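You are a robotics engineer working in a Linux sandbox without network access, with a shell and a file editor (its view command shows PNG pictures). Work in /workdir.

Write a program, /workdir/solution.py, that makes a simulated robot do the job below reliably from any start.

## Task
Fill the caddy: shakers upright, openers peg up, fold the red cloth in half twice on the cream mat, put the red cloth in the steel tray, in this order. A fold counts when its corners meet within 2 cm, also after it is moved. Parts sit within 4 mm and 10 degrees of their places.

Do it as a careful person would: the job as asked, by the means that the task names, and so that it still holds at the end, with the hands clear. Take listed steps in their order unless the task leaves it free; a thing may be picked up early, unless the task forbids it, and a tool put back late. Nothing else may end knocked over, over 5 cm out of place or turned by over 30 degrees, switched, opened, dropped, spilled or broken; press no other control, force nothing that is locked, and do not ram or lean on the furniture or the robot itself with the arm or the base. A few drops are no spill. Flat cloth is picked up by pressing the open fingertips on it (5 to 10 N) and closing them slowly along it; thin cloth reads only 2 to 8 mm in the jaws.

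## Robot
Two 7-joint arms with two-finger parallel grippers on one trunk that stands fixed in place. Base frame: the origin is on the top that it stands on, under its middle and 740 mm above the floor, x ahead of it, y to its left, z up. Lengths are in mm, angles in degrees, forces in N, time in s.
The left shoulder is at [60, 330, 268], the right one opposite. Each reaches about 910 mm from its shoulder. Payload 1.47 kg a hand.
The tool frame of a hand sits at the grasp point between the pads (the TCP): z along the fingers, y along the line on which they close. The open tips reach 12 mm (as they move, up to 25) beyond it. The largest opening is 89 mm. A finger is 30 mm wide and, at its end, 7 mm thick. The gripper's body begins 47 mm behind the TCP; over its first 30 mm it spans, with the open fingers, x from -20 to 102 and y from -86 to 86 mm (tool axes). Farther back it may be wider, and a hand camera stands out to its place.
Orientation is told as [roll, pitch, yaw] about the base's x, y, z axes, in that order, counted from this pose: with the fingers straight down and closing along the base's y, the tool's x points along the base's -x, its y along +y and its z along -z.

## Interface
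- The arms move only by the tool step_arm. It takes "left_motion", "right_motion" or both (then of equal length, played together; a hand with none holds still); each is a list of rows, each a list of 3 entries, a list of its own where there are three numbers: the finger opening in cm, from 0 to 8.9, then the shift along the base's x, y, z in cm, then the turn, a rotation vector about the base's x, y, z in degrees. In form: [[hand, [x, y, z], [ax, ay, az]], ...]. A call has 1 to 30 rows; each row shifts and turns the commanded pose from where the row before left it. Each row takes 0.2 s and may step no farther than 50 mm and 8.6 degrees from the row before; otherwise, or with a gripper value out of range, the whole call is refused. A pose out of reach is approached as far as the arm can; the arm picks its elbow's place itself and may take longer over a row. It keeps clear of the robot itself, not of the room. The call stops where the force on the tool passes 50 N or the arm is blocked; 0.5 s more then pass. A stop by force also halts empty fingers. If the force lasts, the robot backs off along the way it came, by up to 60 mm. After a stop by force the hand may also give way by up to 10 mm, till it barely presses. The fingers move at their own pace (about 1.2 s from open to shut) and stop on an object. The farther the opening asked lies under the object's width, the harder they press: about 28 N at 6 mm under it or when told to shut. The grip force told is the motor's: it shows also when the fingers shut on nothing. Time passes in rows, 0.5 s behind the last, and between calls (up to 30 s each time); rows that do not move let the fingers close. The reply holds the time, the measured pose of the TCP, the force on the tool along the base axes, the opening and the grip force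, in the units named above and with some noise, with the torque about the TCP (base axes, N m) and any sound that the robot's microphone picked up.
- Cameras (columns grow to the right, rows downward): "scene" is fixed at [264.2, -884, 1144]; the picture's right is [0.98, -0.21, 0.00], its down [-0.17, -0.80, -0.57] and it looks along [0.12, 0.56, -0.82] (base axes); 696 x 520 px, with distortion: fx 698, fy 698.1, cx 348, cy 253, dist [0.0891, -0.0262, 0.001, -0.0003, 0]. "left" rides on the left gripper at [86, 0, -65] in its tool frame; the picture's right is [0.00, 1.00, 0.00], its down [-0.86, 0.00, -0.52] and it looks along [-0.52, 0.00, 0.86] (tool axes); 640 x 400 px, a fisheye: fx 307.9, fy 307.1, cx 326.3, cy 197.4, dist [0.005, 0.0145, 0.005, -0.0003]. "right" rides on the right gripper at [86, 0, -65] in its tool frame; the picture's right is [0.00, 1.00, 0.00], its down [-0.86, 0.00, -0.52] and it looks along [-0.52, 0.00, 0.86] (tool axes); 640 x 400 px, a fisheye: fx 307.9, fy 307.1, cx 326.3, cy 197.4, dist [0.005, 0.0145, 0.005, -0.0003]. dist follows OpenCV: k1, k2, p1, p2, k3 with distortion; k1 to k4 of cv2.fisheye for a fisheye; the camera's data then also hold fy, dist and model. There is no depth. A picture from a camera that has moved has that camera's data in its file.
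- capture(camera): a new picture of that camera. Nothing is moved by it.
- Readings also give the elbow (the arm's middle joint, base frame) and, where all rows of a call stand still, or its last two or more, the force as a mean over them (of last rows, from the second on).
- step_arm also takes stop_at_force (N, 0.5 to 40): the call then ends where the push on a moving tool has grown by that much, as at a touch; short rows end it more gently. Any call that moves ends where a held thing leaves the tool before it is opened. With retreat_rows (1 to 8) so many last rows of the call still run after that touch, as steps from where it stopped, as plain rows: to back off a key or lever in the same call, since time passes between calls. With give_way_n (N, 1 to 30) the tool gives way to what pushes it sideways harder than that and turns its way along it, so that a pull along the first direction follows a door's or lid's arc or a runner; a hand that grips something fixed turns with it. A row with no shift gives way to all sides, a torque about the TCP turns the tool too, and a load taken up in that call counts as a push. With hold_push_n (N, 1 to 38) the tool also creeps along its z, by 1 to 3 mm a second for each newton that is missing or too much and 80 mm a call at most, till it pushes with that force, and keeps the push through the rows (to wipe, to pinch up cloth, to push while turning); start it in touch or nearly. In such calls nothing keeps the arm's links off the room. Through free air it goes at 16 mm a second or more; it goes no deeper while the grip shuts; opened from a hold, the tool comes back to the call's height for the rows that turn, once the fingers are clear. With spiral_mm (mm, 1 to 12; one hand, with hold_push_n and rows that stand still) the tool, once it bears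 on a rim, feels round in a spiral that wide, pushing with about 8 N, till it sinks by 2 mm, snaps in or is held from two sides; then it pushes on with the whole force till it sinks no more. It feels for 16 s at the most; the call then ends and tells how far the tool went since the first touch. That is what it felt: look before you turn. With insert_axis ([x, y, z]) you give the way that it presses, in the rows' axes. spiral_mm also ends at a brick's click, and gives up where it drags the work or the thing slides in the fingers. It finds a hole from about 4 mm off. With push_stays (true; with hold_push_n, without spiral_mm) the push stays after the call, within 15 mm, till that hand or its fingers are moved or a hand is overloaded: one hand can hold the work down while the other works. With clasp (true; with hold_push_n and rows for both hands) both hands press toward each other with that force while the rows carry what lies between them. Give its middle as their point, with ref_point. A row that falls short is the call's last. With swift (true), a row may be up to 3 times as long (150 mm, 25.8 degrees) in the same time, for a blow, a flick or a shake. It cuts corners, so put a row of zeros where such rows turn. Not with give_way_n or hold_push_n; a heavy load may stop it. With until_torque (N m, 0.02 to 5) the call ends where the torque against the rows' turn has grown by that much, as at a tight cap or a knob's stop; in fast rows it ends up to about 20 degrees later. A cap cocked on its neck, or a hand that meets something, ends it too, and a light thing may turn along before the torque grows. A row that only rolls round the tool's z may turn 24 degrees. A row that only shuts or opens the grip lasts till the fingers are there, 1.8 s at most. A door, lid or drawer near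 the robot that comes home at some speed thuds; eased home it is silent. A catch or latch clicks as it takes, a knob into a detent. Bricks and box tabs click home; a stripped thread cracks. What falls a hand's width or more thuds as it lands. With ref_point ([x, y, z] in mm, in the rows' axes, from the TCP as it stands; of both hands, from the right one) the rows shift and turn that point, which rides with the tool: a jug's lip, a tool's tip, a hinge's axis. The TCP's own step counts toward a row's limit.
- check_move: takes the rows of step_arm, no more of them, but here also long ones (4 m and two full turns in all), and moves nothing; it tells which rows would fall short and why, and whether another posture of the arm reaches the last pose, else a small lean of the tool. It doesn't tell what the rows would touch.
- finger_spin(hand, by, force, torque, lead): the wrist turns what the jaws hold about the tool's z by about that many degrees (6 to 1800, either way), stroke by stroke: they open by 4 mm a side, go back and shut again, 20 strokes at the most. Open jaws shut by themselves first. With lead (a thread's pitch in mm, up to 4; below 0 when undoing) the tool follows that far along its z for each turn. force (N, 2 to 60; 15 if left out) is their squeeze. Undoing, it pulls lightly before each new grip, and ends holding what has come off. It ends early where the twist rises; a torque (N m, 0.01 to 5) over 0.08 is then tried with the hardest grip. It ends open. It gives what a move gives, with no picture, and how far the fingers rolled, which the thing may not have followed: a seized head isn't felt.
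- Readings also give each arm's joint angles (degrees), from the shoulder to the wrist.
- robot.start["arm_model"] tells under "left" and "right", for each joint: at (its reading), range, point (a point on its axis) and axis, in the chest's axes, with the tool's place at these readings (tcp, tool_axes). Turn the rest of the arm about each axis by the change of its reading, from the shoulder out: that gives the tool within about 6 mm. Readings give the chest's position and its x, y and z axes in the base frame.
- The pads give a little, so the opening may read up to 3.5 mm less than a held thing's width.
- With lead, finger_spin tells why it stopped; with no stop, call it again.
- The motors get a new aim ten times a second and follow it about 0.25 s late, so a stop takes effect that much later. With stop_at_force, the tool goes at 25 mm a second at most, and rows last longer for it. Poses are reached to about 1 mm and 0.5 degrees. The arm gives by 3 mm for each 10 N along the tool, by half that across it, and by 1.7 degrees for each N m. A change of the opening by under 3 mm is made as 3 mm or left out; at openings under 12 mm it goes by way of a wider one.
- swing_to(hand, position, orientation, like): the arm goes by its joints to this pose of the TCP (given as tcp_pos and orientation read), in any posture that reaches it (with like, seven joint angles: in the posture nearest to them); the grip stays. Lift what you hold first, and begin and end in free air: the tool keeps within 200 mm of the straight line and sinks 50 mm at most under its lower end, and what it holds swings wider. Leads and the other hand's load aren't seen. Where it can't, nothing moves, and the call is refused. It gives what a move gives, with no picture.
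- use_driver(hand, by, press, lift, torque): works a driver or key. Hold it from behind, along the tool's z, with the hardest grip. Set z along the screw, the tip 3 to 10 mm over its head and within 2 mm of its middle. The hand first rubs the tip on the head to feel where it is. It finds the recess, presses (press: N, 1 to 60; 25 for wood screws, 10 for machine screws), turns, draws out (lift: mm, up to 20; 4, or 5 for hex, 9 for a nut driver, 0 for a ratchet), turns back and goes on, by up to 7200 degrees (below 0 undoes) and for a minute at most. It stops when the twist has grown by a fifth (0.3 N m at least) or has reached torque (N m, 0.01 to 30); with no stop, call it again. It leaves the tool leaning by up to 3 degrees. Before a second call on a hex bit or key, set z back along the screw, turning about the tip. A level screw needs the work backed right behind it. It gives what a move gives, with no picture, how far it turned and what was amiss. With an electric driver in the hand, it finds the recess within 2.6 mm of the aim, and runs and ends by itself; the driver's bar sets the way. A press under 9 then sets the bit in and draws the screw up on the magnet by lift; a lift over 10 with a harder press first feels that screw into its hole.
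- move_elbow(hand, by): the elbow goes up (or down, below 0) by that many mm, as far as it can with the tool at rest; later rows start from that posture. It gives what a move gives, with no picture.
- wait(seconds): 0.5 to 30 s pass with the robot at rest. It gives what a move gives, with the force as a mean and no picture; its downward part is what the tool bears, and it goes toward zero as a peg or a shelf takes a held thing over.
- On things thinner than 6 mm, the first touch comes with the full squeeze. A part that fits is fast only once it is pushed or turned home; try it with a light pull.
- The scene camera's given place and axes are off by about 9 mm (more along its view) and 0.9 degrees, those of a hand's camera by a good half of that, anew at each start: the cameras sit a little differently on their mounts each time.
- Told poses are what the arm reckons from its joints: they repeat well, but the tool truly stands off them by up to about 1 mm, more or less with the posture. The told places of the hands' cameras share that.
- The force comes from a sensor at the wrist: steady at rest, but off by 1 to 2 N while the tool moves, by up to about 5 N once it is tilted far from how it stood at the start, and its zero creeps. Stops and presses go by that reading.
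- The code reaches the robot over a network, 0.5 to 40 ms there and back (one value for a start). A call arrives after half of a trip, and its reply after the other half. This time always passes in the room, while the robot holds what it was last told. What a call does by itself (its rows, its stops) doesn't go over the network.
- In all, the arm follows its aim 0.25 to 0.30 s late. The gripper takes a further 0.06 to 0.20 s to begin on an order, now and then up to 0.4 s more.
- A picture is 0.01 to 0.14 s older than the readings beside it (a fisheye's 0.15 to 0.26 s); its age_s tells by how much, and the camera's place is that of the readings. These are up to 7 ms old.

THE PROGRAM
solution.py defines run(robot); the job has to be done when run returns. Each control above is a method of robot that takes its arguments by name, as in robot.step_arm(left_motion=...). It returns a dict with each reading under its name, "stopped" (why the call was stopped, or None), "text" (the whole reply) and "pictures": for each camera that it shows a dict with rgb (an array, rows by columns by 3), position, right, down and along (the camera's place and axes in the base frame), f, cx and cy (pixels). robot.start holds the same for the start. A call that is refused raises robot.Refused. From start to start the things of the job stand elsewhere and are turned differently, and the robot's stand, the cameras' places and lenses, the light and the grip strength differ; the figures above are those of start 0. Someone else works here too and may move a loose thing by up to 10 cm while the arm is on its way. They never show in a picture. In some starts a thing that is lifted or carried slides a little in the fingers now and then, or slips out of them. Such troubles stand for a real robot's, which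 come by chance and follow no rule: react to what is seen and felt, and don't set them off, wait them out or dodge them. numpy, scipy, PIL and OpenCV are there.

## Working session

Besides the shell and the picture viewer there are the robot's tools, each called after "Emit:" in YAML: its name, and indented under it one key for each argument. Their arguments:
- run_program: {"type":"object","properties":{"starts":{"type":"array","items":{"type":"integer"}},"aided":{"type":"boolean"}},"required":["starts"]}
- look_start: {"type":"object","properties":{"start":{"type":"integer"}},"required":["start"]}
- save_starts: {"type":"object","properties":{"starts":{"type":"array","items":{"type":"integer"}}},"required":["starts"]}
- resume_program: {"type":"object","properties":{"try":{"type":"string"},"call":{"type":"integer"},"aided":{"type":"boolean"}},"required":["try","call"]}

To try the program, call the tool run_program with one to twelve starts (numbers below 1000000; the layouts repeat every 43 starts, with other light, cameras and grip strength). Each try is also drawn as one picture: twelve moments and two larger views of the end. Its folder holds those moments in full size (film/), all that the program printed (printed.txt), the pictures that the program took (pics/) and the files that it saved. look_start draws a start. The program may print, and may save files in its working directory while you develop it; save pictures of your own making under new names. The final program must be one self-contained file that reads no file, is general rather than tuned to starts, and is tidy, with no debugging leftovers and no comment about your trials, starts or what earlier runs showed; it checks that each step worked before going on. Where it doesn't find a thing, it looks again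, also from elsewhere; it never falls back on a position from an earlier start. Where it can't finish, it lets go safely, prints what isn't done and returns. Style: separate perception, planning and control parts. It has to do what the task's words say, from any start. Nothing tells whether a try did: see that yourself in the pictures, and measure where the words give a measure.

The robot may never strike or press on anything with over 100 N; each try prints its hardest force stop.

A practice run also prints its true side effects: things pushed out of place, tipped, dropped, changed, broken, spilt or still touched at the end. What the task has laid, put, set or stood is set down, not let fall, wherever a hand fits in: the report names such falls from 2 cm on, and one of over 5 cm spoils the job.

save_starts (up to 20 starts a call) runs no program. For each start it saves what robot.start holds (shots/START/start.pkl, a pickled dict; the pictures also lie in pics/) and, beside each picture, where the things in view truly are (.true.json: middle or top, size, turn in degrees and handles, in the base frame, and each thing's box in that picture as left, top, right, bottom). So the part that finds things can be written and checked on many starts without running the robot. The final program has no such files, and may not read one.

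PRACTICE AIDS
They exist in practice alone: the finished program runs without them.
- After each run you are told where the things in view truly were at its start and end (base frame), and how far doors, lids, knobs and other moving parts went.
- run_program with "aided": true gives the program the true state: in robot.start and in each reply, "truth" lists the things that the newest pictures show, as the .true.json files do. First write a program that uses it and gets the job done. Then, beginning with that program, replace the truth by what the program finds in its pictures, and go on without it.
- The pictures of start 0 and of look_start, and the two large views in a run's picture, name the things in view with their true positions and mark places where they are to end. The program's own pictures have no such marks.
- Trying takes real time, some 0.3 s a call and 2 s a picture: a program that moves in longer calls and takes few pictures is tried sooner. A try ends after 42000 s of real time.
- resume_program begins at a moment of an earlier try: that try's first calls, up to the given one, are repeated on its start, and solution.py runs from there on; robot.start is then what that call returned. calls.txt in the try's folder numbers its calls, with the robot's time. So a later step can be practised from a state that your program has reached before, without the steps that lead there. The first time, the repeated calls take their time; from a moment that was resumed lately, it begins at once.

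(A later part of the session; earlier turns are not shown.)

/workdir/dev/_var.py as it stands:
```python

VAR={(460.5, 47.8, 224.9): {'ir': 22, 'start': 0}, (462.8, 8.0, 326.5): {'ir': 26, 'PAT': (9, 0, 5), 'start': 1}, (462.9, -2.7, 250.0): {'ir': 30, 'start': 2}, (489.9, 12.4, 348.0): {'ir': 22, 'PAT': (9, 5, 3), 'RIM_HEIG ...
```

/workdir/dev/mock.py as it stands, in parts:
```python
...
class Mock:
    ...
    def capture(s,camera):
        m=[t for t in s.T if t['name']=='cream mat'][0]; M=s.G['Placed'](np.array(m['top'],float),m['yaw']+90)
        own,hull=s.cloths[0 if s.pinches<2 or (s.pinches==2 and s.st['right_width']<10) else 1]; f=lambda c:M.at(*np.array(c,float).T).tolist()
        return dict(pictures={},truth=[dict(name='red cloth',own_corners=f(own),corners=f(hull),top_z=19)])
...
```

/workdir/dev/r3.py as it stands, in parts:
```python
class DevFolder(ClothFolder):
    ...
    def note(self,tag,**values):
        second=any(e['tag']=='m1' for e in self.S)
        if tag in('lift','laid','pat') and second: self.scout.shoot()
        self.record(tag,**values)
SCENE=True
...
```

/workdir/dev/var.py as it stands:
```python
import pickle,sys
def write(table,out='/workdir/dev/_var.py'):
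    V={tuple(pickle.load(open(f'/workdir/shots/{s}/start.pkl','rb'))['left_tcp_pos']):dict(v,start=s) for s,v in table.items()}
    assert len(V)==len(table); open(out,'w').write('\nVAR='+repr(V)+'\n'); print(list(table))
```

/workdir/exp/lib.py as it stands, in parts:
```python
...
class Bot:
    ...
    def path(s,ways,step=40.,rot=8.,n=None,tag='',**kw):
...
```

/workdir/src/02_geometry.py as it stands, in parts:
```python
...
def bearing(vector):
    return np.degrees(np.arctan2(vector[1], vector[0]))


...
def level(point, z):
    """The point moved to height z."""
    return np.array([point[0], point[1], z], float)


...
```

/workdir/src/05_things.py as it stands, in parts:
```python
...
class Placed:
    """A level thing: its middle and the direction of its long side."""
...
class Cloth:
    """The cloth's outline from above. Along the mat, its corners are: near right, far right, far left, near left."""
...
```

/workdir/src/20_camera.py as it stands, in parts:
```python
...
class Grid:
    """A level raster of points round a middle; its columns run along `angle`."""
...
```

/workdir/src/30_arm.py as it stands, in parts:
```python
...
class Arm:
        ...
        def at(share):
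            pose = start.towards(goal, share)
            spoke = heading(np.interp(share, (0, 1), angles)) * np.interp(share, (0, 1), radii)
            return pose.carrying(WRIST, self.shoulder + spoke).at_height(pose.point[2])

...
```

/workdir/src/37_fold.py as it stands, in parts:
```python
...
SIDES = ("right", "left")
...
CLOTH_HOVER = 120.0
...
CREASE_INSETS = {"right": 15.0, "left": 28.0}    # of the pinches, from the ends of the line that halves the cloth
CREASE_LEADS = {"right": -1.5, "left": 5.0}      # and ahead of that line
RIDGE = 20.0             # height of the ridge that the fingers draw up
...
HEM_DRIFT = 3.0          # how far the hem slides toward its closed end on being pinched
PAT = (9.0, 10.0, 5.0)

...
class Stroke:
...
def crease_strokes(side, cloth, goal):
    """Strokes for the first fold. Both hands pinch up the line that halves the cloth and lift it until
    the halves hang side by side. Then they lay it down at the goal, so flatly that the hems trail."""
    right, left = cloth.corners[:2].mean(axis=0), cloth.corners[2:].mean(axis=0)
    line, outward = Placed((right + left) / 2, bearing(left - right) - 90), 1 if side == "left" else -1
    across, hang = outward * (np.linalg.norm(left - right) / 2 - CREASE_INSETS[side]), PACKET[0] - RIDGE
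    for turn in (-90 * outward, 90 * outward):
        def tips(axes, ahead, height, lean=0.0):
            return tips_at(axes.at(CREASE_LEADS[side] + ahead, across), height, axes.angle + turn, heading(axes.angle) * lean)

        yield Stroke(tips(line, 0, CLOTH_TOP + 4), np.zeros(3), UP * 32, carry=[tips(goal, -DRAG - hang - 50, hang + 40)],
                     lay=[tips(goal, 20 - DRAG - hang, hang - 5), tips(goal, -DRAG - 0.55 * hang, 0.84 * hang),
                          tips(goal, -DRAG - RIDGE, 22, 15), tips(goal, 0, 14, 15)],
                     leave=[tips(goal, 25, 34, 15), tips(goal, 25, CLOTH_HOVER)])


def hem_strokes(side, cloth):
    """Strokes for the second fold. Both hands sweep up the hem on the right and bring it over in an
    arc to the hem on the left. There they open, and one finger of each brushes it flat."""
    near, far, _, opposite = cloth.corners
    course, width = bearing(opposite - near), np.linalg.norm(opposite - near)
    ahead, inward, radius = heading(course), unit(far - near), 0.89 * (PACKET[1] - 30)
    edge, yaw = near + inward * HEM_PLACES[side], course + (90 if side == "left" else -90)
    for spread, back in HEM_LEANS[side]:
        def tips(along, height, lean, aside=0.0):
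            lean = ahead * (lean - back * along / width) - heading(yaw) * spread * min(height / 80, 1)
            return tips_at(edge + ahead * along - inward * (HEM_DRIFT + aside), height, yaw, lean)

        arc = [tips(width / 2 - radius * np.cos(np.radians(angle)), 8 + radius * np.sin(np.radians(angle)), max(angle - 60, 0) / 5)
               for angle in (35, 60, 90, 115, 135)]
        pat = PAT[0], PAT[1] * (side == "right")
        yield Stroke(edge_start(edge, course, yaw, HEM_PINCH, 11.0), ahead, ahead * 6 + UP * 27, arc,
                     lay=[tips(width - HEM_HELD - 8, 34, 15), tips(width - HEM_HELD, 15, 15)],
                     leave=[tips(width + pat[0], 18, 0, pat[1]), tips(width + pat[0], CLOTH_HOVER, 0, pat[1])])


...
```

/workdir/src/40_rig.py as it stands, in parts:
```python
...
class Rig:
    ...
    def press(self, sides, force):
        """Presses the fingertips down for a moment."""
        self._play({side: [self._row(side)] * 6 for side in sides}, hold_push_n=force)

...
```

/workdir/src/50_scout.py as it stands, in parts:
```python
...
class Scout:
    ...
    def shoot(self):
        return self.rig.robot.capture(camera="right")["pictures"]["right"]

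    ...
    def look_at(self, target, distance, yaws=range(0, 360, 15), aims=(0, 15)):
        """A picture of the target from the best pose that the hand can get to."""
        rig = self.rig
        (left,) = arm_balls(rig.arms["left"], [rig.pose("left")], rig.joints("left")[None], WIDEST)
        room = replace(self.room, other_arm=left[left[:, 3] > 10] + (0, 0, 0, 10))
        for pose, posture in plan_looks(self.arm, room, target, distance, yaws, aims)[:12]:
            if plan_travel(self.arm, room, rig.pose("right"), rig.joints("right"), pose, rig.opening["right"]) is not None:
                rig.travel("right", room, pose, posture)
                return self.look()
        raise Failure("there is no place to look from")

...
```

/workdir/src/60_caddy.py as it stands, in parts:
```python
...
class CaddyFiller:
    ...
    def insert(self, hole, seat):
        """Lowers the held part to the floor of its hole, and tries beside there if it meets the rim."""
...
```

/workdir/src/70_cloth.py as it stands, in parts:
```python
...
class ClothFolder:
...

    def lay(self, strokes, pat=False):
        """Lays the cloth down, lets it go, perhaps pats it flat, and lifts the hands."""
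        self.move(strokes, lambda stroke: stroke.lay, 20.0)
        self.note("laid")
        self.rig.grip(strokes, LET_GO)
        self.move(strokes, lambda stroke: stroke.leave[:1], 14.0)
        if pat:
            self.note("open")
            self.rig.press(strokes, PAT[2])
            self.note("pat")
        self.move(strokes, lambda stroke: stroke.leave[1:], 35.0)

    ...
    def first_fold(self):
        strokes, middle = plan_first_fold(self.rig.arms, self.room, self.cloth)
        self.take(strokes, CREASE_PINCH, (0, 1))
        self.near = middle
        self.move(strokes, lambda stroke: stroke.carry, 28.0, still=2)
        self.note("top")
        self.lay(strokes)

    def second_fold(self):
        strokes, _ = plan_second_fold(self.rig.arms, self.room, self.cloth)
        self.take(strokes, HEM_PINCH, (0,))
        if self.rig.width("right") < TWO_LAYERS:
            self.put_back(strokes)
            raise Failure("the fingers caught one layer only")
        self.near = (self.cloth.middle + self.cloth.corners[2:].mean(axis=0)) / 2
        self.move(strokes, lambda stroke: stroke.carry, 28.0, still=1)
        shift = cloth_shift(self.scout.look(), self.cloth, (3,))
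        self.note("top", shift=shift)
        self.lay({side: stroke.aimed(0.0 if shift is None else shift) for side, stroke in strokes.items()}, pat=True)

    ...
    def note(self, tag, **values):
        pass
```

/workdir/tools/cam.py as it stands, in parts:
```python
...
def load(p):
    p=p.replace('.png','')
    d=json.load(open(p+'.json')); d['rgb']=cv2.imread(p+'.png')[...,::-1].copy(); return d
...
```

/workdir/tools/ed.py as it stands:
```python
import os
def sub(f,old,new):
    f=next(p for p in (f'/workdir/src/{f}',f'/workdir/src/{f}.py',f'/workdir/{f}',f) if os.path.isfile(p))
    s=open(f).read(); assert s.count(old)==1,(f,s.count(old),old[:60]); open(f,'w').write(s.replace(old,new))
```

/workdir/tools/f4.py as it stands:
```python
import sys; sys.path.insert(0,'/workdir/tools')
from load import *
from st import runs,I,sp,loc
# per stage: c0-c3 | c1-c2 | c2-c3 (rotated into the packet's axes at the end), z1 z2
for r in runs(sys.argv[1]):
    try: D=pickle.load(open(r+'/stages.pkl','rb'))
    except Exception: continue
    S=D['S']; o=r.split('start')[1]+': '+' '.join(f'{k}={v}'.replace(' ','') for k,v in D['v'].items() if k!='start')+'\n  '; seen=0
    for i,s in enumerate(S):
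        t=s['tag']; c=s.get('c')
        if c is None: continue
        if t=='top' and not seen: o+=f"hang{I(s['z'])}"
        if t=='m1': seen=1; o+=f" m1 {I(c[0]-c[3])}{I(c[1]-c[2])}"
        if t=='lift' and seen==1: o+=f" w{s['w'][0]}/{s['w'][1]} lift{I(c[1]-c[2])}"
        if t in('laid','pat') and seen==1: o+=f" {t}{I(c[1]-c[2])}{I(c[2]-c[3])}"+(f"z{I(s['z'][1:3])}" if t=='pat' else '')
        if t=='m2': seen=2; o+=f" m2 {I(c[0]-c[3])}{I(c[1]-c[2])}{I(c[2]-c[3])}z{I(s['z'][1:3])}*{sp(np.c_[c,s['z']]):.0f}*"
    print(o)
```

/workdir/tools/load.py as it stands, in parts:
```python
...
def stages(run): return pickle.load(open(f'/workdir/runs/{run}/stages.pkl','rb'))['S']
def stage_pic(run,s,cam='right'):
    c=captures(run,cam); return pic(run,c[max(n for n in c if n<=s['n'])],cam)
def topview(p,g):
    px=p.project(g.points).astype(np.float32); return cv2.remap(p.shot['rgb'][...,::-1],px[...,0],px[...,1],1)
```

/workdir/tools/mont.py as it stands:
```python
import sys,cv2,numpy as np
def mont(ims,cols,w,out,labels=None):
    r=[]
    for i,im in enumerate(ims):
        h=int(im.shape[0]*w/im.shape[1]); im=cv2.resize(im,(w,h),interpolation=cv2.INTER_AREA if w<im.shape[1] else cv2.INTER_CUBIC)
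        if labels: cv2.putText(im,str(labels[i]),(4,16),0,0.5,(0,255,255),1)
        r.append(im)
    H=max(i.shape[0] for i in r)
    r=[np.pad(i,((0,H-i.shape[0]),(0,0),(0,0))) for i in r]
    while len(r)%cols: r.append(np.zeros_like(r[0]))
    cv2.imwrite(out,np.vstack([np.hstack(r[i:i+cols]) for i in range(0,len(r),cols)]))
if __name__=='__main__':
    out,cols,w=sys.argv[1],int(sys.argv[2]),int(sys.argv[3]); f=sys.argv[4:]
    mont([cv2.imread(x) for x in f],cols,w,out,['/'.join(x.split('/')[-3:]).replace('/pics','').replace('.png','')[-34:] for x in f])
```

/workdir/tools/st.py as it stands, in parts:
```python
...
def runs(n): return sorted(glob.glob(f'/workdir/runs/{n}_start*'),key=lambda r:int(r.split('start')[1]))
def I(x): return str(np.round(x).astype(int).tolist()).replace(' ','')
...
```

```bash
cd /workdir; python3 - <<'E'
import sys,re; sys.path.insert(0,'tools')
from ed import sub
sub('src/37_fold.py','"left": 5.0}      # and','"left": 4.0}      # and')
sub('src/37_fold.py','PAT = (9.0, 10.0, 5.0)','PAT = (7.0, 5.0, 5.0)\nLEFT = (-18.0, 45.0)\nPAT1 = (26.0, 20.0, 0.0)')
sub('src/37_fold.py','''        pat = PAT[0], PAT[1] * (side == "right")
''','''        past, height, aside = (PAT[0], 18, PAT[1]) if side == "right" else (*LEFT, 0)
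''')
sub('src/37_fold.py','[tips(width + pat[0], 18, 0, pat[1]), tips(width + pat[0], CLOTH_HOVER, 0, pat[1])]','[tips(width + past, height, 0, aside), tips(width + past, CLOTH_HOVER, 0, aside)]')
sub('src/37_fold.py','[tips(goal, 25, 34, 15), tips(goal, 25, CLOTH_HOVER)]','[tips(goal, *PAT1), tips(goal, PAT1[0], CLOTH_HOVER)]')
sub('src/70_cloth.py','def lay(self, strokes, pat=False):','def lay(self, strokes, patting=()):')
sub('src/70_cloth.py','''        if pat:
            self.note("open")
            self.rig.press(strokes, PAT[2])''','''        if patting:
            self.note("open")
            self.rig.press(patting, PAT[2])''')
sub('src/70_cloth.py','pat=True)','["right"])')
sub('src/70_cloth.py','''        self.lay(strokes)
''','''        self.lay(strokes, SIDES if PAT1[1] < 30 else ())
''')
sub('dev/r3.py',"        if tag in('lift','laid','pat') and second: self.scout.shoot()","""        if tag in('lift','laid','pat') and second: self.scout.shoot()
        if tag in('lift','top','laid','pat') and second and not any(e['tag']=='m2' for e in self.S): self.rig.robot.capture(camera='left')""")
sys.path.insert(0,'dev')
import var
OFF=(25,34,15)
var.write({0:dict(il=171),1:dict(il=181),2:dict(il=171,PAT1=OFF),3:dict(il=181,PAT1=OFF),4:dict(il=171,LEFT=(0,40)),5:dict(il=181,LEFT=(0,40)),
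9:dict(il=161),12:dict(il=187,PAT1=(32,17,0)),13:dict(il=171,PAT1=(32,17,0),LEFT=(7,27)),14:dict(il=181,PAT1=(20,22,0),LEFT=(7,27)),22:dict(il=161,PAT1=(32,17,0),LEFT=(0,40)),23:dict(il=171,PAT1=(20,22,0),LEFT=(-30,45))})
E
dev/build.sh dev/r3.py dev/_var.py
```

```text
[0, 1, 2, 3, 4, 5, 9, 12, 13, 14, 22, 23]
```

Emit:
run_program:
  starts: [0,1,2,3,4,5,9,12,13,14,22,23]
  aided: true

```text
start 0: the program ran to its end; ended at 187 s after 92 calls; force stops 0; side effects: none; picture: runs/028_start0/film.png
truly, at the start (base frame, mm): stall caddy middle [351.0, -336.0, 16.0], turned 4.0 degrees; salt shaker middle [154.0, -274.0, 37.0], turned -149.0 degrees; peg opener middle [370.0, -247.0, 9.0], turned -87.0 degrees; mint shaker middle [161.0, -161.0, 37.0], turned 70.0 degrees; peg opener middle [403.0, -177.0, 9.0], turned -82.0 degrees; spice shaker middle [289.0, -251.0, 37.0], turned -92.0 degrees; red cloth middle [421.0, 21.0, 5.0], its own corners [[228.0, 172.0, 5.0], [223.0, -110.0, 6.0], [605.0, -123.0, 5.0], [611.0, 159.0, 5.0]], 100% lying open; cream mat top [429.0, 30.0, 4.0], turned -90.0 degrees; tray top [640.0, -266.0, 4.0], turned -3.0 degrees; steel tray middle [640.0, -266.0, 10.0], turned -3.0 degrees
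truly, at the end (base frame, mm): stall caddy middle [351.0, -336.0, 16.0], turned 4.0 degrees; salt shaker middle [154.0, -274.0, 37.0], turned -149.0 degrees; peg opener middle [370.0, -247.0, 9.0], turned -87.0 degrees; mint shaker middle [161.0, -161.0, 37.0], turned 70.0 degrees; peg opener middle [403.0, -177.0, 9.0], turned -82.0 degrees; spice shaker middle [289.0, -251.0, 37.0], turned -92.0 degrees; red cloth middle [639.0, -284.0, 9.0], its own corners [[537.0, -223.0, 6.0], [537.0, -229.0, 15.0], [548.0, -236.0, 19.0], [547.0, -227.0, 5.0]], 26% lying open; cream mat top [429.0, 30.0, 4.0], turned -90.0 degrees; tray top [640.0, -266.0, 4.0], turned -3.0 degrees; steel tray middle [640.0, -266.0, 10.0], turned -3.0 degrees
Done 186.7

start 1: the program ran to its end; ended at 182 s after 86 calls; force stops 0; side effects: none; picture: runs/028_start1/film.png
truly, at the start (base frame, mm): stall caddy middle [322.0, -334.0, 16.0], turned -3.0 degrees; salt shaker middle [288.0, -253.0, 37.0], turned -118.0 degrees; peg opener middle [238.0, -163.0, 9.0], turned -92.0 degrees; mint shaker middle [418.0, -244.0, 37.0], turned 16.0 degrees; peg opener middle [349.0, -166.0, 9.0], turned -93.0 degrees; spice shaker middle [129.0, -212.0, 37.0], turned -145.0 degrees; red cloth middle [430.0, 30.0, 5.0], its own corners [[235.0, 179.0, 5.0], [233.0, -104.0, 6.0], [616.0, -113.0, 5.0], [619.0, 170.0, 5.0]], 100% lying open; cream mat top [429.0, 30.0, 4.0], turned -90.0 degrees; tray top [629.0, -257.0, 4.0], turned 0.0 degrees; steel tray middle [629.0, -257.0, 10.0], turned 0.0 degrees
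truly, at the end (base frame, mm): stall caddy middle [322.0, -334.0, 16.0], turned -3.0 degrees; salt shaker middle [288.0, -253.0, 37.0], turned -118.0 degrees; peg opener middle [238.0, -163.0, 9.0], turned -92.0 degrees; mint shaker middle [418.0, -244.0, 37.0], turned 16.0 degrees; peg opener middle [349.0, -166.0, 9.0], turned -93.0 degrees; spice shaker middle [129.0, -212.0, 37.0], turned -145.0 degrees; red cloth middle [646.0, -243.0, 9.0], its own corners [[555.0, -175.0, 6.0], [552.0, -172.0, 14.0], [556.0, -181.0, 19.0], [566.0, -178.0, 5.0]], 28% lying open; cream mat top [429.0, 30.0, 4.0], turned -90.0 degrees; tray top [629.0, -257.0, 4.0], turned 0.0 degrees; steel tray middle [629.0, -257.0, 10.0], turned 0.0 degrees
Done 182.0

start 2: the program ran to its end; ended at 197 s after 98 calls; force stops 0; side effects: none; picture: runs/028_start2/film.png
truly, at the start (base frame, mm): stall caddy middle [295.0, -385.0, 16.0], turned -4.0 degrees; salt shaker middle [130.0, -99.0, 37.0], turned -132.0 degrees; peg opener middle [217.0, -232.0, 9.0], turned -117.0 degrees; mint shaker middle [334.0, -289.0, 37.0], turned -165.0 degrees; peg opener middle [366.0, -221.0, 9.0], turned -91.0 degrees; spice shaker middle [399.0, -289.0, 37.0], turned -68.0 degrees; red cloth middle [445.0, -18.0, 5.0], its own corners [[251.0, 132.0, 5.0], [248.0, -150.0, 6.0], [630.0, -161.0, 5.0], [634.0, 121.0, 5.0]], 100% lying open; cream mat top [429.0, -20.0, 4.0], turned -90.0 degrees; tray top [645.0, -325.0, 4.0], turned 1.0 degrees; steel tray middle [645.0, -325.0, 10.0], turned 1.0 degrees
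truly, at the end (base frame, mm): stall caddy middle [295.0, -385.0, 16.0], turned -4.0 degrees; salt shaker middle [130.0, -99.0, 37.0], turned -132.0 degrees; peg opener middle [217.0, -232.0, 9.0], turned -117.0 degrees; mint shaker middle [334.0, -289.0, 37.0], turned -165.0 degrees; peg opener middle [366.0, -221.0, 9.0], turned -91.0 degrees; spice shaker middle [399.0, -289.0, 37.0], turned -68.0 degrees; red cloth middle [658.0, -332.0, 9.0], its own corners [[560.0, -266.0, 7.0], [562.0, -271.0, 17.0], [572.0, -275.0, 18.0], [568.0, -271.0, 5.0]], 26% lying open; cream mat top [429.0, -20.0, 4.0], turned -90.0 degrees; tray top [645.0, -325.0, 4.0], turned 1.0 degrees; steel tray middle [645.0, -325.0, 10.0], turned 1.0 degrees
Done 197.3

start 3: the program ran to its end; ended at 179 s after 88 calls; force stops 0; side effects: none; picture: runs/028_start3/film.png
truly, at the start (base frame, mm): stall caddy middle [332.0, -344.0, 16.0], turned 3.0 degrees; salt shaker middle [126.0, -203.0, 37.0], turned -54.0 degrees; peg opener middle [261.0, -190.0, 9.0], turned -82.0 degrees; mint shaker middle [296.0, -244.0, 37.0], turned -131.0 degrees; peg opener middle [383.0, -172.0, 9.0], turned -97.0 degrees; spice shaker middle [426.0, -235.0, 37.0], turned -107.0 degrees; red cloth middle [430.0, 30.0, 5.0], its own corners [[235.0, 179.0, 5.0], [233.0, -104.0, 6.0], [616.0, -113.0, 5.0], [619.0, 170.0, 5.0]], 100% lying open; cream mat top [429.0, 30.0, 4.0], turned -90.0 degrees; tray top [629.0, -257.0, 4.0], turned 0.0 degrees; steel tray middle [629.0, -257.0, 10.0], turned 0.0 degrees
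truly, at the end (base frame, mm): stall caddy middle [332.0, -344.0, 16.0], turned 3.0 degrees; salt shaker middle [126.0, -203.0, 37.0], turned -54.0 degrees; peg opener middle [261.0, -190.0, 9.0], turned -82.0 degrees; mint shaker middle [296.0, -244.0, 37.0], turned -131.0 degrees; peg opener middle [383.0, -172.0, 9.0], turned -97.0 degrees; spice shaker middle [426.0, -235.0, 37.0], turned -107.0 degrees; red cloth middle [623.0, -279.0, 8.0], its own corners [[524.0, -214.0, 7.0], [520.0, -220.0, 15.0], [531.0, -229.0, 17.0], [534.0, -218.0, 5.0]], 27% lying open; cream mat top [429.0, 30.0, 4.0], turned -90.0 degrees; tray top [629.0, -257.0, 4.0], turned 0.0 degrees; steel tray middle [629.0, -257.0, 10.0], turned 0.0 degrees
Done 179.3

start 4: the program ran to its end; ended at 229 s after 104 calls; force stops 0; side effects: none; picture: runs/028_start4/film.png
truly, at the start (base frame, mm): stall caddy middle [479.0, -384.0, 16.0], turned 43.0 degrees; salt shaker middle [402.0, -335.0, 37.0], turned 124.0 degrees; peg opener middle [371.0, -293.0, 9.0], turned -46.0 degrees; mint shaker middle [524.0, -204.0, 37.0], turned -132.0 degrees; peg opener middle [462.0, -198.0, 9.0], turned -44.0 degrees; spice shaker middle [288.0, -362.0, 37.0], turned -140.0 degrees; red cloth middle [354.0, -28.0, 5.0], its own corners [[110.0, -61.0, 5.0], [309.0, -262.0, 6.0], [586.0, 3.0, 5.0], [388.0, 204.0, 5.0]], 100% lying open; cream mat top [353.0, -29.0, 4.0], turned -45.0 degrees; tray top [697.0, -90.0, 4.0], turned 45.0 degrees; steel tray middle [697.0, -90.0, 10.0], turned 45.0 degrees
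truly, at the end (base frame, mm): stall caddy middle [479.0, -384.0, 16.0], turned 43.0 degrees; salt shaker middle [402.0, -335.0, 37.0], turned 124.0 degrees; peg opener middle [371.0, -293.0, 9.0], turned -46.0 degrees; mint shaker middle [524.0, -204.0, 37.0], turned -132.0 degrees; peg opener middle [462.0, -198.0, 9.0], turned -44.0 degrees; spice shaker middle [288.0, -362.0, 37.0], turned -140.0 degrees; red cloth middle [712.0, -133.0, 10.0], its own corners [[599.0, -167.0, 7.0], [600.0, -166.0, 13.0], [613.0, -162.0, 18.0], [609.0, -165.0, 5.0]], 26% lying open; cream mat top [353.0, -29.0, 4.0], turned -45.0 degrees; tray top [697.0, -90.0, 4.0], turned 45.0 degrees; steel tray middle [697.0, -90.0, 10.0], turned 45.0 degrees
! Trying again, because the hands cannot get at the cloth.
! Trying again, because the hands cannot get at the cloth.
! Trying again, because the hands cannot get at the cloth.
!! <run_path>.Failure: the cloth did not get into the tray

start 5: the program ran to its end; ended at 311 s after 151 calls; force stops 0; side effects: none; picture: runs/028_start5/film.png
truly, at the start (base frame, mm): stall caddy middle [278.0, -395.0, 16.0], turned 0.0 degrees; salt shaker middle [130.0, -250.0, 37.0], turned 118.0 degrees; peg opener middle [213.0, -218.0, 9.0], turned -86.0 degrees; mint shaker middle [313.0, -308.0, 37.0], turned -99.0 degrees; peg opener middle [383.0, -227.0, 9.0], turned -86.0 degrees; spice shaker middle [376.0, -291.0, 37.0], turned -57.0 degrees; red cloth middle [387.0, -27.0, 5.0], its own corners [[194.0, 124.0, 5.0], [189.0, -159.0, 6.0], [572.0, -171.0, 5.0], [577.0, 111.0, 5.0]], 100% lying open; cream mat top [379.0, -20.0, 4.0], turned -90.0 degrees; tray top [586.0, -312.0, 4.0], turned 1.0 degrees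; steel tray middle [586.0, -312.0, 10.0], turned 1.0 degrees
truly, at the end (base frame, mm): stall caddy middle [278.0, -395.0, 16.0], turned 0.0 degrees; salt shaker middle [130.0, -250.0, 37.0], turned 118.0 degrees; peg opener middle [213.0, -218.0, 9.0], turned -86.0 degrees; mint shaker middle [313.0, -308.0, 37.0], turned -99.0 degrees; peg opener middle [383.0, -227.0, 9.0], turned -86.0 degrees; spice shaker middle [376.0, -291.0, 37.0], turned -57.0 degrees; red cloth middle [423.0, 67.0, 11.0], its own corners [[318.0, 134.0, 5.0], [319.0, 142.0, 21.0], [420.0, -28.0, 33.0], [361.0, 147.0, 6.0]], 30% lying open; cream mat top [379.0, -20.0, 4.0], turned -90.0 degrees; tray top [586.0, -312.0, 4.0], turned 1.0 degrees; steel tray middle [586.0, -312.0, 10.0], turned 1.0 degrees
! Trying again, because the fingers caught one layer only.
! Trying again, because the fingers caught one layer only.
! Trying again, because the fingers caught one layer only.
!! <run_path>.Failure: the cloth did not fold again: it lies askew

start 9: the program ran to its end; ended at 176 s after 76 calls; force stops 0; side effects: none; picture: runs/028_start9/film.png
truly, at the start (base frame, mm): stall caddy middle [467.0, -364.0, 16.0], turned 45.0 degrees; salt shaker middle [385.0, -312.0, 37.0], turned -106.0 degrees; peg opener middle [289.0, -312.0, 9.0], turned -55.0 degrees; mint shaker middle [224.0, -370.0, 37.0], turned 53.0 degrees; peg opener middle [401.0, -196.0, 9.0], turned -41.0 degrees; spice shaker middle [481.0, -222.0, 37.0], turned 101.0 degrees; red cloth middle [275.0, -38.0, 5.0], its own corners [[31.0, -64.0, 5.0], [224.0, -270.0, 6.0], [507.0, -13.0, 5.0], [315.0, 193.0, 5.0]], 100% lying open; cream mat top [282.0, -29.0, 4.0], turned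 -45.0 degrees; tray top [634.0, -94.0, 4.0], turned 44.0 degrees; steel tray middle [634.0, -94.0, 10.0], turned 44.0 degrees
truly, at the end (base frame, mm): stall caddy middle [467.0, -364.0, 16.0], turned 45.0 degrees; salt shaker middle [385.0, -312.0, 37.0], turned -106.0 degrees; peg opener middle [289.0, -312.0, 9.0], turned -55.0 degrees; mint shaker middle [224.0, -370.0, 37.0], turned 53.0 degrees; peg opener middle [401.0, -196.0, 9.0], turned -41.0 degrees; spice shaker middle [481.0, -222.0, 37.0], turned 101.0 degrees; red cloth middle [276.0, 75.0, 11.0], its own corners [[160.0, 72.0, 6.0], [160.0, 74.0, 17.0], [175.0, 74.0, 22.0], [171.0, 75.0, 5.0]], 26% lying open; cream mat top [282.0, -29.0, 4.0], turned -45.0 degrees; tray top [634.0, -94.0, 4.0], turned 44.0 degrees; steel tray middle [634.0, -94.0, 10.0], turned 44.0 degrees
!! <run_path>.Failure: the cloth did not fold again: it lies askew

start 12: the program ran to its end; ended at 213 s after 90 calls; force stops 0; side effects: none; picture: runs/028_start12/film.png
truly, at the start (base frame, mm): stall caddy middle [421.0, -384.0, 16.0], turned 37.0 degrees; salt shaker middle [223.0, -331.0, 37.0], turned -115.0 degrees; peg opener middle [307.0, -285.0, 9.0], turned -51.0 degrees; mint shaker middle [310.0, -354.0, 37.0], turned 38.0 degrees; peg opener middle [399.0, -234.0, 9.0], turned -46.0 degrees; spice shaker middle [478.0, -192.0, 37.0], turned -29.0 degrees; red cloth middle [276.0, -45.0, 5.0], its own corners [[33.0, -82.0, 5.0], [235.0, -279.0, 6.0], [507.0, -10.0, 5.0], [306.0, 187.0, 5.0]], 100% lying open; cream mat top [282.0, -29.0, 4.0], turned -45.0 degrees; tray top [627.0, -90.0, 4.0], turned 45.0 degrees; steel tray middle [627.0, -90.0, 10.0], turned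 45.0 degrees
truly, at the end (base frame, mm): stall caddy middle [421.0, -384.0, 16.0], turned 37.0 degrees; salt shaker middle [223.0, -331.0, 37.0], turned -115.0 degrees; peg opener middle [307.0, -285.0, 9.0], turned -51.0 degrees; mint shaker middle [310.0, -354.0, 37.0], turned 38.0 degrees; peg opener middle [399.0, -234.0, 9.0], turned -46.0 degrees; spice shaker middle [478.0, -192.0, 37.0], turned -29.0 degrees; red cloth middle [649.0, -92.0, 9.0], its own corners [[537.0, -126.0, 7.0], [538.0, -131.0, 14.0], [553.0, -125.0, 20.0], [546.0, -124.0, 5.0]], 26% lying open; cream mat top [282.0, -29.0, 4.0], turned -45.0 degrees; tray top [627.0, -90.0, 4.0], turned 45.0 degrees; steel tray middle [627.0, -90.0, 10.0], turned 45.0 degrees
Done 212.7

start 13: the program ran to its end; ended at 223 s after 105 calls; force stops 0; side effects: none; picture: runs/028_start13/film.png
truly, at the start (base frame, mm): stall caddy middle [468.0, -302.0, 16.0], turned 45.0 degrees; salt shaker middle [402.0, -210.0, 37.0], turned -121.0 degrees; peg opener middle [309.0, -224.0, 9.0], turned -45.0 degrees; mint shaker middle [304.0, -319.0, 37.0], turned 150.0 degrees; peg opener middle [377.0, -152.0, 9.0], turned -54.0 degrees; spice shaker middle [480.0, -178.0, 37.0], turned 49.0 degrees; red cloth middle [297.0, 48.0, 5.0], its own corners [[55.0, 10.0, 5.0], [258.0, -186.0, 6.0], [528.0, 84.0, 5.0], [326.0, 281.0, 5.0]], 100% lying open; cream mat top [282.0, 42.0, 4.0], turned -45.0 degrees; tray top [645.0, -20.0, 4.0], turned 42.0 degrees; steel tray middle [645.0, -20.0, 10.0], turned 42.0 degrees
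truly, at the end (base frame, mm): stall caddy middle [468.0, -302.0, 16.0], turned 45.0 degrees; salt shaker middle [402.0, -210.0, 37.0], turned -121.0 degrees; peg opener middle [309.0, -224.0, 9.0], turned -45.0 degrees; mint shaker middle [304.0, -319.0, 37.0], turned 150.0 degrees; peg opener middle [377.0, -152.0, 9.0], turned -54.0 degrees; spice shaker middle [480.0, -178.0, 37.0], turned 49.0 degrees; red cloth middle [673.0, 25.0, 11.0], its own corners [[564.0, 16.0, 7.0], [558.0, 15.0, 13.0], [568.0, 18.0, 17.0], [571.0, 16.0, 5.0]], 25% lying open; cream mat top [282.0, 42.0, 4.0], turned -45.0 degrees; tray top [645.0, -20.0, 4.0], turned 42.0 degrees; steel tray middle [645.0, -20.0, 10.0], turned 42.0 degrees
! Trying again, because the hands cannot get at the cloth.
Done 222.6

start 14: the program ran to its end; ended at 197 s after 95 calls; force stops 0; side effects: none; picture: runs/028_start14/film.png
truly, at the start (base frame, mm): stall caddy middle [275.0, -341.0, 16.0], turned -4.0 degrees; salt shaker middle [131.0, -183.0, 37.0], turned 93.0 degrees; peg opener middle [237.0, -190.0, 9.0], turned -88.0 degrees; mint shaker middle [123.0, -12.0, 37.0], turned -44.0 degrees; peg opener middle [357.0, -197.0, 9.0], turned -112.0 degrees; spice shaker middle [231.0, -244.0, 37.0], turned 91.0 degrees; red cloth middle [380.0, 30.0, 5.0], its own corners [[185.0, 179.0, 5.0], [183.0, -104.0, 6.0], [566.0, -113.0, 5.0], [569.0, 170.0, 5.0]], 100% lying open; cream mat top [379.0, 30.0, 4.0], turned -90.0 degrees; tray top [588.0, -276.0, 4.0], turned 0.0 degrees; steel tray middle [588.0, -276.0, 10.0], turned 0.0 degrees
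truly, at the end (base frame, mm): stall caddy middle [275.0, -341.0, 16.0], turned -4.0 degrees; salt shaker middle [131.0, -183.0, 37.0], turned 93.0 degrees; peg opener middle [237.0, -190.0, 9.0], turned -88.0 degrees; peg opener middle [357.0, -197.0, 9.0], turned -112.0 degrees; spice shaker middle [231.0, -244.0, 37.0], turned 91.0 degrees; red cloth middle [591.0, -296.0, 10.0], its own corners [[488.0, -242.0, 7.0], [487.0, -246.0, 15.0], [498.0, -252.0, 20.0], [497.0, -245.0, 5.0]], 26% lying open; cream mat top [379.0, 30.0, 4.0], turned -90.0 degrees; tray top [588.0, -276.0, 4.0], turned 0.0 degrees; steel tray middle [588.0, -276.0, 10.0], turned 0.0 degrees
Done 197.4

start 22: the program ran to its end; ended at 249 s after 117 calls; force stops 0; side effects: none; picture: runs/028_start22/film.png
truly, at the start (base frame, mm): stall caddy middle [293.0, -438.0, 16.0], turned -171.0 degrees; salt shaker middle [312.0, -320.0, 37.0], turned -100.0 degrees; peg opener middle [250.0, -263.0, 9.0], turned -92.0 degrees; mint shaker middle [205.0, -329.0, 37.0], turned 113.0 degrees; peg opener middle [394.0, -271.0, 9.0], turned -86.0 degrees; spice shaker middle [410.0, -333.0, 37.0], turned -110.0 degrees; red cloth middle [424.0, -65.0, 5.0], its own corners [[224.0, 76.0, 5.0], [233.0, -206.0, 6.0], [615.0, -200.0, 5.0], [607.0, 82.0, 5.0]], 100% lying open; cream mat top [429.0, -70.0, 4.0], turned -90.0 degrees; tray top [616.0, -355.0, 4.0], turned 0.0 degrees
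truly, at the end (base frame, mm): stall caddy middle [293.0, -438.0, 16.0], turned -171.0 degrees; salt shaker middle [312.0, -320.0, 37.0], turned -100.0 degrees; peg opener middle [250.0, -263.0, 9.0], turned -92.0 degrees; mint shaker middle [205.0, -329.0, 37.0], turned 113.0 degrees; peg opener middle [394.0, -271.0, 9.0], turned -86.0 degrees; spice shaker middle [410.0, -333.0, 37.0], turned -110.0 degrees; red cloth middle [594.0, -411.0, 14.0], its own corners [[481.0, -402.0, 29.0], [487.0, -373.0, 13.0], [494.0, -379.0, 18.0], [486.0, -399.0, 6.0]], 27% lying open; cream mat top [429.0, -70.0, 4.0], turned -90.0 degrees; tray top [616.0, -355.0, 4.0], turned 0.0 degrees; steel tray middle [616.0, -355.0, 10.0], turned 0.0 degrees
! Trying again, because the hands cannot get at the cloth.
! Trying again, because the hands cannot get at the cloth.
! Trying again, because the hands cannot get at the cloth.
!! <run_path>.Failure: the cloth did not get into the tray

start 23: the program ran to its end; ended at 264 s after 124 calls; force stops 0; side effects: none; picture: runs/028_start23/film.png
truly, at the start (base frame, mm): stall caddy middle [326.0, -426.0, 16.0], turned -125.0 degrees; salt shaker middle [386.0, -224.0, 37.0], turned -179.0 degrees; peg opener middle [308.0, -266.0, 9.0], turned -45.0 degrees; mint shaker middle [516.0, -197.0, 37.0], turned 107.0 degrees; peg opener middle [392.0, -137.0, 9.0], turned -42.0 degrees; spice shaker middle [440.0, -181.0, 37.0], turned -36.0 degrees; red cloth middle [301.0, 47.0, 5.0], its own corners [[59.0, 8.0, 5.0], [263.0, -188.0, 6.0], [532.0, 84.0, 5.0], [329.0, 280.0, 5.0]], 100% lying open; cream mat top [282.0, 42.0, 4.0], turned -45.0 degrees; tray top [620.0, -51.0, 4.0], turned 45.0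 degrees; steel tray middle [620.0, -51.0, 10.0], turned 45.0 degrees
truly, at the end (base frame, mm): stall caddy middle [326.0, -426.0, 16.0], turned -125.0 degrees; salt shaker middle [386.0, -224.0, 37.0], turned -179.0 degrees; peg opener middle [308.0, -266.0, 9.0], turned -45.0 degrees; mint shaker middle [516.0, -197.0, 37.0], turned 107.0 degrees; peg opener middle [392.0, -137.0, 9.0], turned -42.0 degrees; spice shaker middle [440.0, -181.0, 37.0], turned -36.0 degrees; red cloth middle [632.0, -24.0, 9.0], its own corners [[524.0, -25.0, 6.0], [511.0, -30.0, 5.0], [521.0, -36.0, 17.0], [532.0, -28.0, 5.0]], 29% lying open; cream mat top [282.0, 42.0, 4.0], turned -45.0 degrees; tray top [620.0, -51.0, 4.0], turned 45.0 degrees; steel tray middle [620.0, -51.0, 10.0], turned 45.0 degrees
! Trying again, because the fingers caught one layer only.
Done 264.5
```

```bash
cd /workdir; sed -i "s/        if t=='top' and not seen: .*//; s/+'\\\\n  '; seen=0/; seen=0/" tools/f4.py; sed -i "s/o+=f\" m1 {I(c\[0\]-c\[3\])}{I(c\[1\]-c\[2\])}\"/o+=f\" m1 {I(c[0]-c[3])}{I(c[1]-c[2])}t{s['t']['top_z']:.0f}\"/; s/\*{sp(np.c_\[c,s\['z'\]\]):.0f}\*\"/*{sp(np.c_[c,s['z']]):.0f}* t{s['t']['top_z']:.0f} s{Cloth(s['seen_cloth']).sides[0,1]:.0f}\"/" tools/f4.py; python3 tools/f4.py 028
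```

```text
0: il=171 m1 [-11,5][-8,2]t19 w6.8/2.5 lift[-8,0] laid[-8,2][-7,-38] pat[-10,6][-6,-3]z[6,7] m2 [-12,4][-11,7][-6,-5]z[14,19]*19* t24 s129 m2 [-10,4][-11,7][1,-9]z[15,19]*21* t37 s127
1: il=181 m1 [-11,4][-6,1]t18 w6.7/2.3 lift[-5,0] laid[-5,2][-7,-34] pat[-9,6][-4,3]z[6,7] m2 [-12,3][-9,6][-5,1]z[15,18]*19* t38 s146 m2 [-11,3][-4,9][-10,-3]z[14,19]*18* t25 s151
2: il=171 PAT1=(25,34,15) m1 [-11,4][-7,3]t20 w6.8/2.4 lift[-8,-1] laid[-8,2][-5,-39] pat[-12,19][1,-20]z[14,24] m2 [-10,5][-7,5][-4,-3]z[15,18]*16* t25 s141 m2 [-8,5][-10,4][4,-4]z[17,18]*19* t39 s131
3: il=181 PAT1=(25,34,15) m1 [-11,4][-6,3]t20 w6.8/2.4 lift[-8,0] laid[-9,2][-8,-42] pat[-9,7][-6,-8]z[7,7] m2 [-11,4][-10,8][-6,-10]z[15,18]*19* t27 s131 m2 [-10,4][-11,9][-3,-11]z[15,17]*19* t30 s128
4: il=171 LEFT=(0,40) m1 [-10,6][-8,3]t19 w8.1/2.9 lift[-8,-1] laid[-8,1][-2,-35] pat[-12,6][5,1]z[7,7] m2 [-8,6][-12,6][5,-1]z[15,17]*18* t28 s137 m2 [-8,6][-12,6][5,-1]z[13,18]*18* t41 s136 m2 [-8,6][-12,6][5,-1]z[13,18]*18* t41 s135 m2 [-8,6][-12,6][5,-1]z[13,18]*18* t41 s135 m2 [-8,6][-12,6][5,-1]z[13,18]*18* t41 s134
5: il=181 LEFT=(0,40) m1 [-31,2][-4,-2]t18 w2.7/2.4 lift[-5,35] m2 [-32,-2][-4,10][-32,-277]z[7,5]*279* t24 s280 m2 [-38,-8][-1,-1][-41,-274]z[11,5]*278* t23 s267 m2 [-43,-14][4,-6][-39,-273]z[7,9]*281* t23 s270 m2 [-43,-13][-101,170][59,-175]z[21,33]*198* t46 s120
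9: il=161 m1 [-11,5][-8,4]t19 w6.7/2.3 lift[-10,0] laid[-9,2][-4,-35] pat[-11,9][3,1]z[6,7] m2 [-10,6][-11,11][2,-4]z[17,22]*22* t35 s117
12: il=187 PAT1=(32,17,0) m1 [-9,5][-7,3]t19 w7.2/2.0 lift[-7,0] laid[-7,1][-5,-39] pat[-11,6][-1,-3]z[7,7] m2 [-8,6][-12,8][-1,-6]z[15,19]*19* t29 s141 m2 [-8,5][-15,6][4,-6]z[14,20]*21* t39 s130
13: il=171 PAT1=(32,17,0) LEFT=(7,27) m1 [-12,4][-6,2]t19 w6.9/2.4 lift[-9,-1] laid[-11,2][-3,-34] pat[-13,18][0,-13]z[11,24] m2 [-11,3][-10,1][-4,5]z[13,16]*17* t26 s147 m2 [-5,5][-9,5][-1,4]z[13,17]*15* t42 s123 m2 [-5,5][-9,5][-1,4]z[13,17]*15* t42 s140
14: il=181 PAT1=(20,22,0) LEFT=(7,27) m1 [-10,3][-4,3]t18 w6.5/2.3 lift[-7,0] laid[-7,2][-4,-39] pat[-13,6][3,-1]z[7,7] m2 [-9,5][-13,7][3,-4]z[15,20]*20* t31 s126 m2 [-9,3][-11,6][1,-7]z[15,20]*19* t42 s130
22: il=161 PAT1=(32,17,0) LEFT=(0,40) m1 [-19,5][-3,1]t17 w6.9/2.0 lift[-8,0] laid[-7,4][-20,-38] pat[-3,7][-8,-5]z[5,7] m2 [-19,3][-2,9][14,14]z[11,17]*38* t31 s142 m2 [-5,-3][-7,6][8,20]z[13,18]*34* t39 s136 m2 [-5,-3][-7,6][8,20]z[13,18]*34* t39 s135 m2 [-5,-3][-7,6][8,20]z[13,18]*34* t39 s135 m2 [-5,-3][-7,6][8,20]z[13,18]*34* t39 s135
23: il=171 PAT1=(20,22,0) LEFT=(-30,45) m1 [-10,7][-7,4]t18 w1.9/2.4 lift[-6,27] m2 [-9,5][-9,6][2,-279]z[22,5]*284* t22 s281 m2 [-8,8][-4,8][-12,6]z[5,18]*22* t24 s136 m2 [-4,8][-3,11][-13,2]z[5,17]*21* t27 s146
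```

```bash
cd /workdir; python3 - <<'E'
import sys; sys.path.insert(0,'/workdir/tools')
from load import *
from st import runs,I
from mont import mont
ims=[];lab=[]
for r in runs('028'):
    S=pickle.load(open(r+'/stages.pkl','rb'))['S']
    p=[x for x in S if x['tag']=='pre'][0]; m=[x for x in S if x['tag']=='m1'][0]; l=[x for x in S if x['tag']=='lift'][0]; la=[x for x in S if x['tag']=='laid'][0]
    c=p['c']; a,b=(c[1]+c[2])/2,(c[0]+c[3])/2; u=(b-a)/np.linalg.norm(b-a); n=np.array([u[1],-u[0]])
    print(r[-7:],'lead',round((p['tips'][0]-a)@n,1),round((p['tips'][1]-a)@n,1),'lift',round((l['tips'][1]-a)@n,1),l['w'],'ang',round(bearing(np.r_[n,0]),1),'c-tipsL',I(m['c'][[0,3],0]-la['tips'][1][0]),'c-tipsR',I(m['c'][[1,2],0]-la['tips'][0][0]),I(la['tips'][:]),I(Cloth(m['seen_cloth']).sides))
    if r.endswith(('t5','t22','t3')):
        mat=Placed(**m['mat']); g=Grid(level(mat.at(50,0),8),(260,360),0.7,mat.angle); ims.append(np.ascontiguousarray(topview(stage_pic(r.split('/')[-1],m),g))); lab.append(r[-8:])
mont(ims,3,370,'view/a.png',lab)
E
```

```text
_start0 lead -2.2 4.1 lift 4.5 [2.9, 2.5] ang -1.1 c-tipsL [-175,-164] c-tipsR [-175,-167] [[119,-117],[125,124]] [[192,288],[194,284]]
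_start1 lead 1.3 5.8 lift 5.6 [2.7, 2.7] ang -0.8 c-tipsL [-176,-165] c-tipsR [-175,-169] [[119,-116],[124,125]] [[192,289],[195,285]]
_start2 lead -0.8 4.7 lift 4.6 [2.7, 2.7] ang -0.8 c-tipsL [-175,-164] c-tipsR [-174,-167] [[119,-117],[123,124]] [[192,289],[194,284]]
_start3 lead -2.5 3.6 lift 2.8 [2.8, 2.8] ang -0.5 c-tipsL [-175,-164] c-tipsR [-174,-168] [[119,-118],[125,125]] [[193,289],[194,285]]
_start4 lead -2.9 4.5 lift 5.1 [2.9, 2.9] ang -0.3 c-tipsL [-176,-166] c-tipsR [-174,-166] [[177,-116],[184,124]] [[192,285],[194,283]]
_start5 lead 0.5 7.8 lift 6.5 [2.7, 2.4] ang -1.1 c-tipsL [-160,-129] c-tipsR [-174,-170] [[119,-117],[124,123]] [[192,289],[175,281]]
_start9 lead -1.4 5.8 lift 5.9 [2.9, 2.9] ang -2.0 c-tipsL [-175,-164] c-tipsR [-175,-166] [[148,-117],[154,124]] [[192,286],[193,284]]
start12 lead -2.8 3.0 lift 2.8 [2.8, 2.8] ang 0.6 c-tipsL [-174,-164] c-tipsR [-174,-167] [[149,-117],[154,124]] [[193,286],[194,284]]
start13 lead 0.8 6.8 lift 7.1 [2.8, 2.8] ang 0.6 c-tipsL [-176,-164] c-tipsR [-176,-169] [[179,-114],[184,122]] [[190,287],[195,284]]
start14 lead -2.3 3.7 lift 3.2 [3.0, 3.0] ang -0.6 c-tipsL [-175,-165] c-tipsR [-175,-171] [[118,-118],[125,123]] [[193,287],[194,284]]
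start22 lead 2.6 7.9 lift 7.0 [2.8, 2.8] ang 1.4 c-tipsL [-136,-118] c-tipsR [-175,-172] [[89,-117],[94,125]] [[192,290],[177,281]]
start23 lead -1.0 1.5 lift 1.8 [2.9, 2.9] ang 1.1 c-tipsL [-175,-166] c-tipsR [-174,-167] [[178,-117],[183,124]] [[186,283],[193,284]]
```

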